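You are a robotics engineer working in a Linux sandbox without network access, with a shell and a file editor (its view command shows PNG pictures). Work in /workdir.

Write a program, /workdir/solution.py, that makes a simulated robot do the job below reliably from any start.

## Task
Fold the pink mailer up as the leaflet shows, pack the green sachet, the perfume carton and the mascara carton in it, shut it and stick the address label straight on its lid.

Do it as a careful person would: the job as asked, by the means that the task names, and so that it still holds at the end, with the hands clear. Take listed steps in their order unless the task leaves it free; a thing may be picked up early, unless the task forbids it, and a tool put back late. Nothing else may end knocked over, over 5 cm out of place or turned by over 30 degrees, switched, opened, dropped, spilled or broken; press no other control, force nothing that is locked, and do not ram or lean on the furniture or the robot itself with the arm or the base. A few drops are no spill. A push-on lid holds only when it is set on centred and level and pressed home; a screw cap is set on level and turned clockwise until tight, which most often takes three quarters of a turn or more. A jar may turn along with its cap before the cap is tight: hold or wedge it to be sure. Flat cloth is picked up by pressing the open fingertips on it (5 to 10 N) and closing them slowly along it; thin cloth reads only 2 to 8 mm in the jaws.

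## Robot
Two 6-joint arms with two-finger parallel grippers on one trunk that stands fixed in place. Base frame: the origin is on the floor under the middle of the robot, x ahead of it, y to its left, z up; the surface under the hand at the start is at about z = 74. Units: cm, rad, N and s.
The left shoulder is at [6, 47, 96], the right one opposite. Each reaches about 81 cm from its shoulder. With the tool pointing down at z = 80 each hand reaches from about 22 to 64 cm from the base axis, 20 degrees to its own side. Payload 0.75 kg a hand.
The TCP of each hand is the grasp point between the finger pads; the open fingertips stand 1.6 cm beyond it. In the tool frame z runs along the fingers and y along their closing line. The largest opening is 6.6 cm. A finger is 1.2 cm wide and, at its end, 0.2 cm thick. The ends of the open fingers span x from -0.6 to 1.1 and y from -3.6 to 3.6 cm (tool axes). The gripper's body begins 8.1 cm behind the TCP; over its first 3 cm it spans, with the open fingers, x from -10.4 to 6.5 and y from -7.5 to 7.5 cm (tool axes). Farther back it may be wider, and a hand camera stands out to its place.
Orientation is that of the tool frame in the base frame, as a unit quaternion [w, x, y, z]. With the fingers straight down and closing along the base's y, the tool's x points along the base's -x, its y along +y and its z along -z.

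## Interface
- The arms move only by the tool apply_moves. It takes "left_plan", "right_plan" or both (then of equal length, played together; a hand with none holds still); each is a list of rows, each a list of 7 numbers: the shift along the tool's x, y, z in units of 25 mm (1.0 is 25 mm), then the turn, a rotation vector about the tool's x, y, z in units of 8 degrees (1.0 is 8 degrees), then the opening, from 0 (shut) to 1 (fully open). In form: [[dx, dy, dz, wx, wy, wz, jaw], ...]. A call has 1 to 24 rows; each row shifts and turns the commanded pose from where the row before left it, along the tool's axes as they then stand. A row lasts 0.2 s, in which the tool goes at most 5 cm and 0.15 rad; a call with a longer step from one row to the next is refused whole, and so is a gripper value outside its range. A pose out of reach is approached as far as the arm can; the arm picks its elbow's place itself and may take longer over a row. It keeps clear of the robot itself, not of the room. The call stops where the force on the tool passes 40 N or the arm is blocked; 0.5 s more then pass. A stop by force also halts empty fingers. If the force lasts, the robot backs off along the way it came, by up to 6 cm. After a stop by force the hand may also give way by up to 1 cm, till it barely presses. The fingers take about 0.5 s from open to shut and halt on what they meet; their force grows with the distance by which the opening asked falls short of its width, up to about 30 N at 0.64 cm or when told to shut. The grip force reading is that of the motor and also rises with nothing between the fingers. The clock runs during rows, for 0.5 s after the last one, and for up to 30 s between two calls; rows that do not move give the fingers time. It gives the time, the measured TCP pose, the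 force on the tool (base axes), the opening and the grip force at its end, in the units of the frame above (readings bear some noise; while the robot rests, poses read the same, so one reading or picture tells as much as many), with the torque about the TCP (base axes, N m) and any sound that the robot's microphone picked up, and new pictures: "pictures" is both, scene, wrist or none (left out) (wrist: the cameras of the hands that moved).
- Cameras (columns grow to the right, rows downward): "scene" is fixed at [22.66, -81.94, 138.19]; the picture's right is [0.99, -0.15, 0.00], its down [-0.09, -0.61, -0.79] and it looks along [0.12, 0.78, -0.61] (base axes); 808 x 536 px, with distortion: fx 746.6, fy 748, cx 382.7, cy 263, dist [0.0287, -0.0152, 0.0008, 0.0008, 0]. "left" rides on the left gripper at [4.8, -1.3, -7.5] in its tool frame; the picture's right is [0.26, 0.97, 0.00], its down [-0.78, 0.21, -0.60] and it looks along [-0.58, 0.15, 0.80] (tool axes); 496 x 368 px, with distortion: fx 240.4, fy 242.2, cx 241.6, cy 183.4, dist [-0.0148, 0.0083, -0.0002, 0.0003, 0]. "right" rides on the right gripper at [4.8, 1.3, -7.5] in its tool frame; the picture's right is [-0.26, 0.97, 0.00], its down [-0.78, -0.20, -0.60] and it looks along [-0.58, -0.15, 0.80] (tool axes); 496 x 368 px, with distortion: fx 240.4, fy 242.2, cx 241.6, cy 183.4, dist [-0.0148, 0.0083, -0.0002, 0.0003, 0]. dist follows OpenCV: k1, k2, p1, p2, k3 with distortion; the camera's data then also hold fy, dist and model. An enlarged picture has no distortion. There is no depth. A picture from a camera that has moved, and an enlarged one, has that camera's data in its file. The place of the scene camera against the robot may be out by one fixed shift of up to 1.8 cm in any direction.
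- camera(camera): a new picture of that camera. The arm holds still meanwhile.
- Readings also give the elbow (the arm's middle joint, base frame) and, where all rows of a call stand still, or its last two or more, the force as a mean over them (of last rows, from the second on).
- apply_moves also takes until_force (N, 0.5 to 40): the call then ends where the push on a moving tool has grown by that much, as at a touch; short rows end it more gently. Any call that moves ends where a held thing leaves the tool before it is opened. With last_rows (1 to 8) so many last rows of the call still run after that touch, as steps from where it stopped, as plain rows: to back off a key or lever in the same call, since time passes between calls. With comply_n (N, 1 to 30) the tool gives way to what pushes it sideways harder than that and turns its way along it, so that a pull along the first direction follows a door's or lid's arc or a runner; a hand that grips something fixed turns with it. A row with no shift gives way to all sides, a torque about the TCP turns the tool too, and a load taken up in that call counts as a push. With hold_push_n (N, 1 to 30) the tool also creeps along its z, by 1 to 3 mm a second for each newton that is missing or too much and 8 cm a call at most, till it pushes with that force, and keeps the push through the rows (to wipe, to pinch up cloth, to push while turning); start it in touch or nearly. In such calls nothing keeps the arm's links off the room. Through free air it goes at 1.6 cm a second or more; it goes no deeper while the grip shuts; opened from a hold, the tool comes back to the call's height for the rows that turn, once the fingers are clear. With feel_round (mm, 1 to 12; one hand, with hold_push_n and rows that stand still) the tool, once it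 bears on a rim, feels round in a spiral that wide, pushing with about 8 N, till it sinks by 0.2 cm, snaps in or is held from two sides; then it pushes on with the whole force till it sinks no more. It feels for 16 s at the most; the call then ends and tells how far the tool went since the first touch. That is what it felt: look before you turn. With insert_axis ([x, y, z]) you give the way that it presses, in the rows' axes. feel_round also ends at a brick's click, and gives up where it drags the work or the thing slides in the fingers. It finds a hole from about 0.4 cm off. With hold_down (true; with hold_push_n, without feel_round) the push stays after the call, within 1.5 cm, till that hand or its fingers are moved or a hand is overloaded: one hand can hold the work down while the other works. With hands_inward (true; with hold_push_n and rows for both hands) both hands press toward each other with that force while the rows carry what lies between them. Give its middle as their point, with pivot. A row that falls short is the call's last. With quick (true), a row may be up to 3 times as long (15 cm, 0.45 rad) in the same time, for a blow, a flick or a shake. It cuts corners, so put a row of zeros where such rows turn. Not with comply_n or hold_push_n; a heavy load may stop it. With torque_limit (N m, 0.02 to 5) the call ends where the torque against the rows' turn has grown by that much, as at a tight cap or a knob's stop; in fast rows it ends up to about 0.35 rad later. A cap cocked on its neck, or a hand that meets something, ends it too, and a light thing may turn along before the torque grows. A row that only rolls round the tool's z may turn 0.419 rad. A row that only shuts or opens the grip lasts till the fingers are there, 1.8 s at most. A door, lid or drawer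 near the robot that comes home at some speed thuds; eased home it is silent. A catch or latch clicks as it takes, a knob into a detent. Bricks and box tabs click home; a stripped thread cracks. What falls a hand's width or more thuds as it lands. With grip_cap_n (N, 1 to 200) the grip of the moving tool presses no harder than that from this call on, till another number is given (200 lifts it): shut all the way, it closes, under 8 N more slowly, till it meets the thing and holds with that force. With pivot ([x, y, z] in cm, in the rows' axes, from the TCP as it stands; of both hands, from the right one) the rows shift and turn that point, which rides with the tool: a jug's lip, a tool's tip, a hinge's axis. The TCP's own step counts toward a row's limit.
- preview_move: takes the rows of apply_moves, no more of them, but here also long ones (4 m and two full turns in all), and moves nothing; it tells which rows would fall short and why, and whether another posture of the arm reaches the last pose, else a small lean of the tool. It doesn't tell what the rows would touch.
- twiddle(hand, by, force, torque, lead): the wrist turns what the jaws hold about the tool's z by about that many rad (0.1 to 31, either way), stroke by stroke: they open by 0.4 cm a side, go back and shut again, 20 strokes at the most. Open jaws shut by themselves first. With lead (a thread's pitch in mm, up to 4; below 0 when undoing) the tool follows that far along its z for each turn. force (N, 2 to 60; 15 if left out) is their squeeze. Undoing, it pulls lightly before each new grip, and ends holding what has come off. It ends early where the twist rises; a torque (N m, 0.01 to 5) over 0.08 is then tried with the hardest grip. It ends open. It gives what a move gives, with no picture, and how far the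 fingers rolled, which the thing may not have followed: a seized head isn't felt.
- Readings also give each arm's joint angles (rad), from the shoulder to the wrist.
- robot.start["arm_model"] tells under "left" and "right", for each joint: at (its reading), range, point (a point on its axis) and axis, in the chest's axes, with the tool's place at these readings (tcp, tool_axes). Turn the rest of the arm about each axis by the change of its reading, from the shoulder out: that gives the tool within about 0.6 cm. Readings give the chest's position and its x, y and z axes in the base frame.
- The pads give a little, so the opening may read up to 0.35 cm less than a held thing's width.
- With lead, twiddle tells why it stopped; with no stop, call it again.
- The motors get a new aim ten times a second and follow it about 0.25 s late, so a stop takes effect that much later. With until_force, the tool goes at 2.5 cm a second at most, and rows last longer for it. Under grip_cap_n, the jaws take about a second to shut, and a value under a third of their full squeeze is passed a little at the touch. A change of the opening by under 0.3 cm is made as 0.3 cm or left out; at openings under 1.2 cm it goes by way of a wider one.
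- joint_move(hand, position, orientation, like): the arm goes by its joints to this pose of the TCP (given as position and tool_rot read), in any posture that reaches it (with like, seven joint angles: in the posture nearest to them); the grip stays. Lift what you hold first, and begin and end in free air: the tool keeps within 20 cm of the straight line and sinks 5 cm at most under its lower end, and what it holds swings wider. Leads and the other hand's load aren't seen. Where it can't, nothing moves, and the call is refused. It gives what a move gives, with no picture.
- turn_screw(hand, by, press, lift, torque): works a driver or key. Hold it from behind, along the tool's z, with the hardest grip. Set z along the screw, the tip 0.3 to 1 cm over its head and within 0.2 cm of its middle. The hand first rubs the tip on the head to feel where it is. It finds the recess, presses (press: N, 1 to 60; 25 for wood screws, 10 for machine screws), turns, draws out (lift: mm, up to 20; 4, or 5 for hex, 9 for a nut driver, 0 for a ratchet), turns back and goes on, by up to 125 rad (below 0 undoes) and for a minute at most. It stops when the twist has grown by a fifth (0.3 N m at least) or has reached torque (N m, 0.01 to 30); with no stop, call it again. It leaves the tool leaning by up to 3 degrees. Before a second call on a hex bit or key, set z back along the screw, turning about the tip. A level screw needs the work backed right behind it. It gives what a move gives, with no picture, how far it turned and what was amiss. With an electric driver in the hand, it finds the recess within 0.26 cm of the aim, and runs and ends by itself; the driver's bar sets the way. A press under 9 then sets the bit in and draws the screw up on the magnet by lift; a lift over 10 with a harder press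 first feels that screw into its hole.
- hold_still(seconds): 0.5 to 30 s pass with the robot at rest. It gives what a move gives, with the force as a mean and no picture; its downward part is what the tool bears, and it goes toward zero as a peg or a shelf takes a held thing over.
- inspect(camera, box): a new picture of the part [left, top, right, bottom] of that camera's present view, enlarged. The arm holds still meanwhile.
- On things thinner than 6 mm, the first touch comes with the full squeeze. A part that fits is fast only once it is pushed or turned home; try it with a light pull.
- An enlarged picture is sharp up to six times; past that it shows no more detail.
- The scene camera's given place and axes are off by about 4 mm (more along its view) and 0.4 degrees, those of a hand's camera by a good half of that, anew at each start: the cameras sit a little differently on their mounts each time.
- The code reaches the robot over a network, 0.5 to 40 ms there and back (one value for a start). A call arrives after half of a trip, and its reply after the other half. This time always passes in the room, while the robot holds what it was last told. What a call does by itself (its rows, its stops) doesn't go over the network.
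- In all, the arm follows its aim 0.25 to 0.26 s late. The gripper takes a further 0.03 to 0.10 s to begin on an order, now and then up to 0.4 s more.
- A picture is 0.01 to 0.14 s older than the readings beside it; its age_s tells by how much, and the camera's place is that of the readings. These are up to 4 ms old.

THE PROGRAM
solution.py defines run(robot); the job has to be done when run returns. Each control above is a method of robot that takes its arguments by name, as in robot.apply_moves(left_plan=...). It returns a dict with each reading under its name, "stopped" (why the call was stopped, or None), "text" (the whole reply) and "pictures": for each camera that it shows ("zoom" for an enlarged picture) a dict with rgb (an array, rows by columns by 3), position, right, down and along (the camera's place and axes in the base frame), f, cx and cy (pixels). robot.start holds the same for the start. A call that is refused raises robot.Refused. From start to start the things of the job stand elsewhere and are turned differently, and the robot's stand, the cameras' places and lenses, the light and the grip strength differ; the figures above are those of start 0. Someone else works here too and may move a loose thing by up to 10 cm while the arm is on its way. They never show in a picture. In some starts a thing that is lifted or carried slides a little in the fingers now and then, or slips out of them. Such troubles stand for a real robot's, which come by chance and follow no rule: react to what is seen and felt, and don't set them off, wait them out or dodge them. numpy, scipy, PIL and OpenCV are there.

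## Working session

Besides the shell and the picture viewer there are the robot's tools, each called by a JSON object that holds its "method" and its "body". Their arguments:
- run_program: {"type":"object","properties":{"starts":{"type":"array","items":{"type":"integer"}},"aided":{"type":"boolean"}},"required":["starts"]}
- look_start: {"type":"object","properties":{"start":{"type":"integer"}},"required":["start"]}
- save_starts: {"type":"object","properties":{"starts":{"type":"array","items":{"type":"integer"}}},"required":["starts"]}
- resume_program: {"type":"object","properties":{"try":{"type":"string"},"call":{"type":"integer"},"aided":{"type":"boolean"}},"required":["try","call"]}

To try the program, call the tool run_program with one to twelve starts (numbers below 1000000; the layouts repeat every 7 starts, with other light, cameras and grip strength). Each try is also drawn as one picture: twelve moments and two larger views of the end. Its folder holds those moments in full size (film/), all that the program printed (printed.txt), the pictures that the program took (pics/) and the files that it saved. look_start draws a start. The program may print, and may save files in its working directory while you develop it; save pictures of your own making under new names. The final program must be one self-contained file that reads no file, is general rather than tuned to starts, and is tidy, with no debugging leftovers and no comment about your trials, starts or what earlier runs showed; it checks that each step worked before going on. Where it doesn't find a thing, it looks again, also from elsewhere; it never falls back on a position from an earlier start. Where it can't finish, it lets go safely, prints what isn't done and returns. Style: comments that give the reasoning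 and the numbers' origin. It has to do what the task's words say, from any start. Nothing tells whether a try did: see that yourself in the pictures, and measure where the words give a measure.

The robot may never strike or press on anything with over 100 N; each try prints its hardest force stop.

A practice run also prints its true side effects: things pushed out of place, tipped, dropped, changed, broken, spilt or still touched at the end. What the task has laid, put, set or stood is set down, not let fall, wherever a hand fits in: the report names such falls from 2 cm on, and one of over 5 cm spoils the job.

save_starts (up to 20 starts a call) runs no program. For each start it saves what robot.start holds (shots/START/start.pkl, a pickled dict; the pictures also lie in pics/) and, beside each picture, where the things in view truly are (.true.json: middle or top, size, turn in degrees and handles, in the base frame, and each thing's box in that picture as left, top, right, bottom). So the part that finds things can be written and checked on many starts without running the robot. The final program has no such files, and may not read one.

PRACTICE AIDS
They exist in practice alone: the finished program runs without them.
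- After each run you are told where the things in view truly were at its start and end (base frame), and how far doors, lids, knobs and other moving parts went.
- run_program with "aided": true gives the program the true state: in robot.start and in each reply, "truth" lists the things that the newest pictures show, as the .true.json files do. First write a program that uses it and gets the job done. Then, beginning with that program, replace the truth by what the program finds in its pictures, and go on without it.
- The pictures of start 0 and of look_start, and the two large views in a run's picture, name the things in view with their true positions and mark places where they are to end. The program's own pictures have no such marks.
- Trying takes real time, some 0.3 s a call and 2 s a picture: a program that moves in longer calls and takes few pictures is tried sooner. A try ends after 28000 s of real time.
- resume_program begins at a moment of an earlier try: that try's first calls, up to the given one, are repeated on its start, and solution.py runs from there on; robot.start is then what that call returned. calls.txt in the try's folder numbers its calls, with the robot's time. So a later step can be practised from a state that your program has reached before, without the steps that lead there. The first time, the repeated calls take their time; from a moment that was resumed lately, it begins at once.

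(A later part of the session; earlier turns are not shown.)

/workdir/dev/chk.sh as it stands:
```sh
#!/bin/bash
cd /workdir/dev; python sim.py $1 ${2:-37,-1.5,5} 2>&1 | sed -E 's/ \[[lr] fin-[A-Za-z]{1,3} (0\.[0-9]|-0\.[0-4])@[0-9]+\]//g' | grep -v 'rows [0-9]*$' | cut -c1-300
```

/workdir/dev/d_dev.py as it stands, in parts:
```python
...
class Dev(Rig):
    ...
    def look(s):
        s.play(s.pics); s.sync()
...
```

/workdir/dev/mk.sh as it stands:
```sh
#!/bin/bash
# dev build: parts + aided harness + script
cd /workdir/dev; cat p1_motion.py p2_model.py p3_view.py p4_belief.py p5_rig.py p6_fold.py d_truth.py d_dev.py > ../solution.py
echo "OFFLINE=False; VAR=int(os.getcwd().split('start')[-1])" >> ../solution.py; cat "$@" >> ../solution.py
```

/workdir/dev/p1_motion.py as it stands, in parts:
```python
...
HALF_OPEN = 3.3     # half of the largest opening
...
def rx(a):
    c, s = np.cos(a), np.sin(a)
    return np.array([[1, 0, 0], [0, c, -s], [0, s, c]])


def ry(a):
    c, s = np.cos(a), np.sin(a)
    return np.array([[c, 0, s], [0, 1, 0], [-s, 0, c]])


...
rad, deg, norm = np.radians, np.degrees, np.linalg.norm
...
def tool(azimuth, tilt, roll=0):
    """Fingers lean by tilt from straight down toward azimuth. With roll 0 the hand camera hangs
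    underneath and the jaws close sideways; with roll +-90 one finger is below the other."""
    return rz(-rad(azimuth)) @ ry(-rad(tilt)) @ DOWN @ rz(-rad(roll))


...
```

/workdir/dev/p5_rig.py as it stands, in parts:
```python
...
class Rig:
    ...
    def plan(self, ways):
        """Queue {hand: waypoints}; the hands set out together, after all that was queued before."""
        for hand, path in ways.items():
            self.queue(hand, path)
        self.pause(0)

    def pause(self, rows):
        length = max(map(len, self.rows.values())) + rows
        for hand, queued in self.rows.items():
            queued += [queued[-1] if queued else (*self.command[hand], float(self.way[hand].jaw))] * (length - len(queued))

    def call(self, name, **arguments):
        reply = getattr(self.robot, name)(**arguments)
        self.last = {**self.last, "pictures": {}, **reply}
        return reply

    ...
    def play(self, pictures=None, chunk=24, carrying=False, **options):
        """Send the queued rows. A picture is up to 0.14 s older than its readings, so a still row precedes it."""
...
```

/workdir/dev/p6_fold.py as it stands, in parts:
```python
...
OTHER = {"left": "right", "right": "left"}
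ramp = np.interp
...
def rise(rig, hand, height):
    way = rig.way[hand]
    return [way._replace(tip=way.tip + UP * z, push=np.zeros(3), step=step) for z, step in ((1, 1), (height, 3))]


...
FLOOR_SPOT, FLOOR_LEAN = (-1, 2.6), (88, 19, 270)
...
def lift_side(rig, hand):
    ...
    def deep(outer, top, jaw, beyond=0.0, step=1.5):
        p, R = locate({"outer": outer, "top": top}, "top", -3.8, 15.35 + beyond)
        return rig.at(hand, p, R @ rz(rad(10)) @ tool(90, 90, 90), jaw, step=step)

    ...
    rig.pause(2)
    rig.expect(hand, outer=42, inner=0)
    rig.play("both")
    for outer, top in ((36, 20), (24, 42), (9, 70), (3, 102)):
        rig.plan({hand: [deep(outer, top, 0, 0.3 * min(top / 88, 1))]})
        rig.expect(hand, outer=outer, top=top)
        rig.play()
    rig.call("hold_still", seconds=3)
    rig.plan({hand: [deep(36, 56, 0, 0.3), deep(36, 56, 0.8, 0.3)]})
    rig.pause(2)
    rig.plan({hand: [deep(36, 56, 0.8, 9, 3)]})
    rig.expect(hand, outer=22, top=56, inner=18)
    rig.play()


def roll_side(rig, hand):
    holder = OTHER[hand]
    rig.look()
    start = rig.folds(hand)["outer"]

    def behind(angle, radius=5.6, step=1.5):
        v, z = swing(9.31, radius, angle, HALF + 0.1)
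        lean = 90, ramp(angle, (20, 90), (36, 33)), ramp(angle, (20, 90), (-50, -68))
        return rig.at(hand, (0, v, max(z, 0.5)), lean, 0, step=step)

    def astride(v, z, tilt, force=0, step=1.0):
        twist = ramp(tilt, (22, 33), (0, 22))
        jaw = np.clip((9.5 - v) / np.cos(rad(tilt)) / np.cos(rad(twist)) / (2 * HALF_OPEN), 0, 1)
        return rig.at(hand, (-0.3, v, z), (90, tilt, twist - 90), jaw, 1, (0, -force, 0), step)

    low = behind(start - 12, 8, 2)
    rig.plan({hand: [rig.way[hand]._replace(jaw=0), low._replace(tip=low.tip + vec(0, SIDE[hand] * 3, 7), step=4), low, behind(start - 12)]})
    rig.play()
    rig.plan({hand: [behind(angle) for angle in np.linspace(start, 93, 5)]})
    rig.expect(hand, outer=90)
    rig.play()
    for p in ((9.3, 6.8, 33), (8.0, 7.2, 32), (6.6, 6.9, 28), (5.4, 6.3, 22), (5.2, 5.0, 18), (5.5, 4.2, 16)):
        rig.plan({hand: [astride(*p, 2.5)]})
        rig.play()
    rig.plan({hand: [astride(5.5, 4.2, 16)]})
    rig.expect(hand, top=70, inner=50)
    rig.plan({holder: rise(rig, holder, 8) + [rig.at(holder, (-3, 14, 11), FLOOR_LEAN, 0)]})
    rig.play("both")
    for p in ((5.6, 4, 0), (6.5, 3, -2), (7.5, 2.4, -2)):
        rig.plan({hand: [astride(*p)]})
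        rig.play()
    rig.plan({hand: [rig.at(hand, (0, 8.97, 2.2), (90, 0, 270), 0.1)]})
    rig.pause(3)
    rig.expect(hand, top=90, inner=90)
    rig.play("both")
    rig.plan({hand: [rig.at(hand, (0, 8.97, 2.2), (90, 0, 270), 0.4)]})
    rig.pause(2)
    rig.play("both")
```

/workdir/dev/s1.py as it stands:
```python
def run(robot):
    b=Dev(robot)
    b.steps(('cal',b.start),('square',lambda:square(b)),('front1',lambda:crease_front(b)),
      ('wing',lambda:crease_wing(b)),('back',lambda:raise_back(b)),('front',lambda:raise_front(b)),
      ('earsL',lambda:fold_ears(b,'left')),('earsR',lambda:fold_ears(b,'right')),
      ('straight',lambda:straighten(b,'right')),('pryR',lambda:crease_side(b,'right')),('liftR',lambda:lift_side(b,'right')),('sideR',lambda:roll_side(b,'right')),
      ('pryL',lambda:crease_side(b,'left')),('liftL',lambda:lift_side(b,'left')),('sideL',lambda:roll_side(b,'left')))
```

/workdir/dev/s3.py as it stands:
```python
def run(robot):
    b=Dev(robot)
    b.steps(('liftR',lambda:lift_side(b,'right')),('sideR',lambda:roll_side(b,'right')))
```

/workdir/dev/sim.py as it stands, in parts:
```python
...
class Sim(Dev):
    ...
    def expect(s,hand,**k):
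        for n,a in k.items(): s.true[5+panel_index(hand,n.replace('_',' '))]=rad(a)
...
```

```bash
cd /workdir/dev
python - <<'E'
s=open('p6_fold.py').read()
s=s.replace('''    rig.plan({hand: [deep(36, 56, 0, 0.3), deep(36, 56, 0.8, 0.3)]})''','''    rig.plan({hand: [deep(outer, top, 0, 0.3) for outer, top in ((36, 60), (64, 40))]})
    rig.expect(hand, outer=64, top=40)
    rig.play()
    rig.call("hold_still", seconds=2)
    rig.plan({hand: [deep(38, 56, 0, 0.3), deep(38, 56, 0.8, 0.3)]})''').replace("deep(36, 56, 0.8, 9, 3)","deep(38, 56, 0.8, 9, 3)").replace("outer=22, top=56","outer=35, top=56")
i=s.index('def roll_side')
s=s[:i]+'''def roll_side(rig, hand):
    holder = OTHER[hand]
    rig.look()

    def at(v, z, tilt, width, force=0.0, step=1.0):
        lean = rx(-rad(tilt)) @ ry(-rad(ramp(tilt, (0, 40), (20, 10)))) @ tool(90, 0, 90)
        return rig.at(hand, (-1.5, v, z), lean, width / (2 * HALF_OPEN), 1, (0, -force, 0), step)

    rig.plan({hand: [at(19.5, 10, 40, 4.8, step=3), at(19.2, 3.9, 48, 4.8, step=2)]})
    rig.play()
    for v in (16, 14, 12.5, 11):
        rig.plan({hand: [at(v, 3.9, 48, 4.8, 1.5)]})
        rig.play()
    rig.expect(hand, outer=90)
    for z, tilt, width in ((4, 48, 4.8), (3.9, 38, 5), (3.8, 28, 5), (3.7, 18, 4.7)):
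        rig.plan({hand: [at(9.5, z, tilt, width, 2.5)]})
        rig.expect(hand, top=70, inner=ramp(tilt, (18, 48), (50, 10)))
        rig.play()
    rig.plan({hand: [at(9.5, 3.7, 18, 4.7)]})
    rig.plan({holder: rise(rig, holder, 8) + [rig.at(holder, (-3, 14, 11), FLOOR_LEAN, 0)]})
    rig.play("both")
    for z, tilt, width in ((3.6, 5, 4), (3.1, -2, 3), (2.6, -2, 2), (2.4, 0, 0.6)):
        rig.plan({hand: [at(9.5, z, tilt, width)]})
        rig.expect(hand, top=90, inner=ramp(width, (0.6, 4), (90, 45)))
        rig.play()
    rig.pause(3)
    rig.play("both")
    rig.plan({hand: [at(10, 2.4, 0, 2.5)]})
    rig.pause(2)
    rig.play("both")
'''
open('p6_fold.py','w').write(s)
E
./chk.sh s1.py | sed -n '/== pryR/,/== sideR/p'; ./mk.sh s3.py
```

```text
== pryR t 157
lift_side:343 rows 5 [r fin-Ri -0.7@4]
lift_side:347 rows 3 [r fin-Ri -0.6@0]
lift_side:347 rows 4 [r q5 0.8@3] [r fin-Ri -0.5@0]
lift_side:347 rows 4 [r rail-F 0.6@3] [r brkt-Rw 0.6@2] [r fin-Ri -0.8@2]
lift_side:351 rows 6 [r rail-Ri -1.5@0] [r brkt-Ri 0.5@0] [r motor-Ri -0.0@0] [r fin-Ri -0.9@4]
lift_side:357 rows 8 [r fin-Ri -0.6@0]
== liftR t 176
roll_side:372 rows 2 [r fin-Ri -0.6@1]
roll_side:384 rows 2 [r brkt-Flap 0.7@0]
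== sideR t 195
```

{"method": "resume_program", "body": {"try": "039_start1", "call": 94, "aided": true}}

```text
start 1: the program ran to its end; ended at 274 s after 30 calls; force stops 0; side effects: swap box right side is still touched; swap box right roll is still touched; swap box right inner is still touched; picture: runs/046_start1/film.png
truly, at the start (base frame, cm): pink mailer middle [35.0, -4.4, 74.1], turned -60.0 degrees; green sachet middle [48.2, -32.6, 78.4], turned -91.0 degrees; pink mailer inside top [35.4, -4.2, 74.3], turned -60.0 degrees; perfume carton middle [40.7, -32.4, 77.2], turned -89.0 degrees; mascara carton middle [33.2, -32.3, 77.2], turned -83.0 degrees; address label middle [39.2, 38.8, 81.5], turned -110.0 degrees; sample block middle [40.2, -32.4, 75.2], turned -91.0 degrees; pink mailer left outer wall middle [28.8, 6.4, 74.1], turned to -0.0 degrees (shut 90.0, open 0.0); pink mailer right inner wall middle [44.7, -21.3, 74.1], turned to 0.0 degrees (shut 90.0, open 0.0); pink mailer left back ear middle [36.9, 9.9, 74.1], turned to 0.0 degrees (shut 90.0, open 0.0); pink mailer right wall top middle [43.0, -18.3, 74.1], turned to 0.0 degrees (shut 90.0, open 0.0); pink mailer back wall middle [42.7, 0.0, 74.1], turned to -0.0 degrees (shut 90.0, open 0.0); pink mailer right front ear middle [33.2, -18.7, 74.1], turned to -0.0 degrees (shut 90.0, open 0.0); pink mailer left wall top middle [27.1, 9.5, 74.1], turned to 0.0 degrees (shut 90.0, open 0.0); pink mailer right outer wall middle [41.3, -15.3, 74.1], turned to -0.0 degrees (shut 90.0, open 0.0); pink mailer left front ear middle [21.8, 1.3, 74.1], turned to -0.0 degrees (shut 90.0, open 0.0)
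truly, at the end (base frame, cm): pink mailer middle [39.8, 1.9, 74.2], turned -84.0 degrees; green sachet middle [48.2, -32.6, 78.4], turned -91.0 degrees; pink mailer inside top [40.2, 1.9, 74.3], turned -84.0 degrees; perfume carton middle [40.7, -32.4, 77.2], turned -89.0 degrees; mascara carton middle [33.2, -32.3, 77.2], turned -83.0 degrees; address label middle [39.2, 38.8, 81.5], turned -110.0 degrees; pink mailer right wall top middle [40.8, -7.9, 80.6], turned to 65.3 degrees (shut 90.0, open 0.0); pink mailer right inner wall middle [40.5, -4.6, 80.1], turned to 44.8 degrees (shut 90.0, open 0.0); pink mailer right outer wall middle [40.8, -7.8, 77.3], turned to 82.8 degrees (shut 90.0, open 0.0); pink mailer right front ear middle [37.4, -7.4, 77.3], turned to 90.6 degrees (shut 90.0, open 0.0); pink mailer right back ear middle [44.5, -6.8, 77.6], turned to 88.4 degrees (shut 90.0, open 0.0); pink mailer right lid wing middle [48.6, -7.9, 85.8], turned to 1.4 degrees (shut 90.0, open 0.0); pink mailer left front ear middle [35.5, 10.5, 77.4], turned to 89.5 degrees (shut 90.0, open 0.0); pink mailer front wall middle [34.0, 1.2, 77.3], turned to 85.8 degrees (shut 90.0, open 0.0); pink mailer left lid wing middle [46.4, 13.1, 85.9], turned to 2.8 degrees (shut 90.0, open 0.0); pink mailer left back ear middle [42.6, 11.1, 77.7], turned to 91.0 degrees (shut 90.0, open 0.0)
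truly, parts that move: pink mailer left outer wall turns from 90 (shut) to 0 (open) degrees: -0 at the start, -0 to 0.4 on the way, 0.4 at the end; pink mailer right inner wall turns from 90 (shut) to 0 (open) degrees: 0 at the start, 0 to 66.7 on the way, 44.8 at the end; pink mailer left back ear turns from 90 (shut) to 0 (open) degrees: 0 at the start, 0 to 91.3 on the way, 91 at the end; pink mailer right wall top turns from 90 (shut) to 0 (open) degrees: 0 at the start, -2.1 to 97.2 on the way, 65.3 at the end; pink mailer back wall turns from 90 (shut) to 0 (open) degrees: -0 at the start, -0 to 81.6 on the way, 79 at the end; pink mailer right front ear turns from 90 (shut) to 0 (open) degrees: -0 at the start, -0 to 97.5 on the way, 90.6 at the end; pink mailer left wall top turns from 90 (shut) to 0 (open) degrees: 0 at the start, 0 to 0 on the way, 0 at the end; pink mailer right outer wall turns from 90 (shut) to 0 (open) degrees: -0 at the start, -0 to 90.7 on the way, 82.8 at the end
resume 0.07 pryR
95 225.1 l -1.5 2.8 0.3 F -1 3 16 w0.0; r 0.1 20.4 8.1 F 5 -4 -2 w6.6; F=86 B=81 Lfe=90 Lbe=91 Lw?3 Ri=41 Rfe=91 Rbe?92 Rw=2 | 38.8 0.5 0.9
  touch left 0.31 -> 0.32
96 228.1 l -1.5 2.8 0.3 F -2 2 19 w0.0; r 0.3 17.7 4.1 F -4 4 2 w0.2; Ro=3 Rt=5 Ri=62 | 38.8 0.5 0.9
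97 230.2 r 0.2 14.7 9.3 F 8 -4 -6 w0.2; Ro=54 Rt=-1 Ri=19 | 38.8 0.5 1.0
98 233.3 r -3.8 13.7 4.3 F 1 0 2 w5.3; Ro=24 Rt=0 Ri=34 | 38.8 0.5 0.8
99 235.8 F=86 B=81 Lfe=90 Lbe=91 Lw?3 Ro=42 Rt=-2 Ri=8 Rfe=91 Rbe=92 Rw?2 | 38.8 0.5 0.8
100 236.9 r -3.7 14.0 4.2 F -2 3 0 w0.3; Rt=10 | 38.8 0.5 0.8
101 238.0 r -3.7 15.0 2.9 F -5 6 8 w0.4; Ro=27 Rt=37 | 38.8 0.5 0.8
102 239.3 r -3.5 15.6 1.4 F -4 5 5 w0.4; Ro=10 Rt=69 Ri=6 | 38.8 0.5 0.8
103 240.7 r -3.5 15.7 0.7 F -4 6 4 w0.2; Ro=2 Rt=97 Ri=9 | 38.8 0.5 0.8
105 245.9 r -3.5 12.7 5.8 F -5 9 3 w0.2; Ro=58 Rt=44 Ri=6 | 38.8 0.5 0.9
107 250.9 r -3.6 13.9 12.4 F 1 0 -4 w5.3; Ro=28 Rt=54 Ri=22 | 38.8 0.5 0.8
== mark liftR call 107 t 250.9
108 251.6 F=86 B=81 Lfe=90 Lbe=91 Lw?3 Ro=28 Rt=54 Ri=22 Rfe=91 Rbe?92 | 38.8 0.5 0.8
109 255.0 r -1.5 17.5 5.7 F 1 -0 4 w4.7;  | 38.8 0.5 0.7
110 256.3 r -1.4 14.1 5.9 F -3 3 3 w4.7; Ro=32 Rt=58 Ri=35 | 38.8 0.5 0.7
111 257.2 r -1.3 12.8 5.9 F -6 10 8 w4.7; Ro=40 Rt=62 Ri=38 | 38.8 0.5 0.7
112 258.1 r -0.3 12.3 6.0 F -11 20 15 w4.8; B=80 Ro=42 Rt=61 | 39.2 0.9 3.0
113 259.1 r 0.8 11.4 6.5 F -11 24 20 w4.7; B=79 Ro=49 Rt=56 Ri=34 | 39.6 1.4 5.5
114 260.5 r 0.7 7.4 8.3 F 3 2 16 w4.6; Ro=89 | 39.8 1.5 6.1
115 261.6 r 0.7 7.3 8.0 F 2 4 8 w4.8; Ro=86 | 39.8 1.5 6.1
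116 262.9 r 0.7 6.6 7.8 F 4 4 13 w4.8; Ro=90 | 39.8 1.5 6.1
117 264.2 r 0.8 6.3 7.5 F 1 6 18 w4.9; Rt=54 | 39.8 1.5 6.1
118 266.8 l -3.3 13.8 11.3 F 6 -5 -1 w0.0; r 0.8 6.3 7.5 F 2 3 21 w4.8; F=86 B=79 Lfe=90 Lbe?91 Lw=3 Ro=90 Rt=54 Ri=33 Rfe=91 Rbe=93 | 39.8 1.5 6.1
119 267.8 r 0.8 7.1 6.8 F 0 8 23 w3.9; Ro=86 Rt=60 Ri=36 | 39.7 1.6 6.1
120 269.1 r 0.8 7.1 6.7 F -1 7 26 w3.0; Ro=88 Rt=65 Ri=39 | 39.7 1.6 6.1
121 269.8 r 0.8 7.3 6.6 F 2 -3 36 w2.1; Ro=91 Ri=42 Rfe=98 Rbe=96 | 39.8 1.7 5.9
122 271.0 r 0.8 7.6 6.7 F 3 -3 25 w1.0; Rt=66 Ri=66 Rfe=92 | 39.8 1.8 5.9
123 272.3 F=86 B?79 Lfe=90 Lbe=91 Lw=3 Ro=90 Rt=66 Ri=67 Rfe=91 Rbe=95 | 39.8 1.9 5.9
124 273.7 r 0.9 7.7 6.7 F -5 11 31 w2.5; F=86 B?79 Lfe=90 Lbe=91 Lw=3 Ro=83 Rt=65 Ri=45 Rfe=91 Rbe=88 | 39.8 1.9 5.9
== mark sideR call 124 t 273.7
```

```bash
cd /workdir; ls dev; wc -l dev/*.py
```

```text
Bf.pkl
_s.py
base0.py
cal.pkl
chk.sh
clr.py
d_dev.py
d_truth.py
e1.py
e2.py
e3.py
e4.py
e5.py
e6.py
exp0.py
exp1.py
kin.py
lib.py
m.png
m1.png
m2.png
mk.sh
mont.py
p1_motion.py
p2_model.py
p3_view.py
p4_belief.py
p5_rig.py
p6_fold.py
p6_topfirst.bak
q.py
r_cal.py
rect.png
s1.py
s2.py
s3.py
sim.py
t1.py
t10.py
t11.py
t2.py
t3.py
t4.py
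t5.py
t6.py
t7.py
t8.py
t9.py
v0.py
    78 dev/_s.py
    64 dev/base0.py
    25 dev/clr.py
    78 dev/d_dev.py
    24 dev/d_truth.py
    17 dev/e1.py
    15 dev/e2.py
    19 dev/e3.py
    62 dev/e4.py
     8 dev/e5.py
    46 dev/e6.py
    73 dev/exp0.py
    64 dev/exp1.py
    14 dev/kin.py
    32 dev/lib.py
    11 dev/mont.py
   100 dev/p1_motion.py
   134 dev/p2_model.py
    96 dev/p3_view.py
   165 dev/p4_belief.py
   155 dev/p5_rig.py
   389 dev/p6_fold.py
     9 dev/q.py
     9 dev/r_cal.py
     7 dev/s1.py
     3 dev/s2.py
     3 dev/s3.py
    63 dev/sim.py
    11 dev/t1.py
     8 dev/t10.py
     8 dev/t11.py
    12 dev/t2.py
    36 dev/t3.py
    20 dev/t4.py
    48 dev/t5.py
    17 dev/t6.py
    33 dev/t7.py
    21 dev/t8.py
     7 dev/t9.py
    64 dev/v0.py
  2048 total
```

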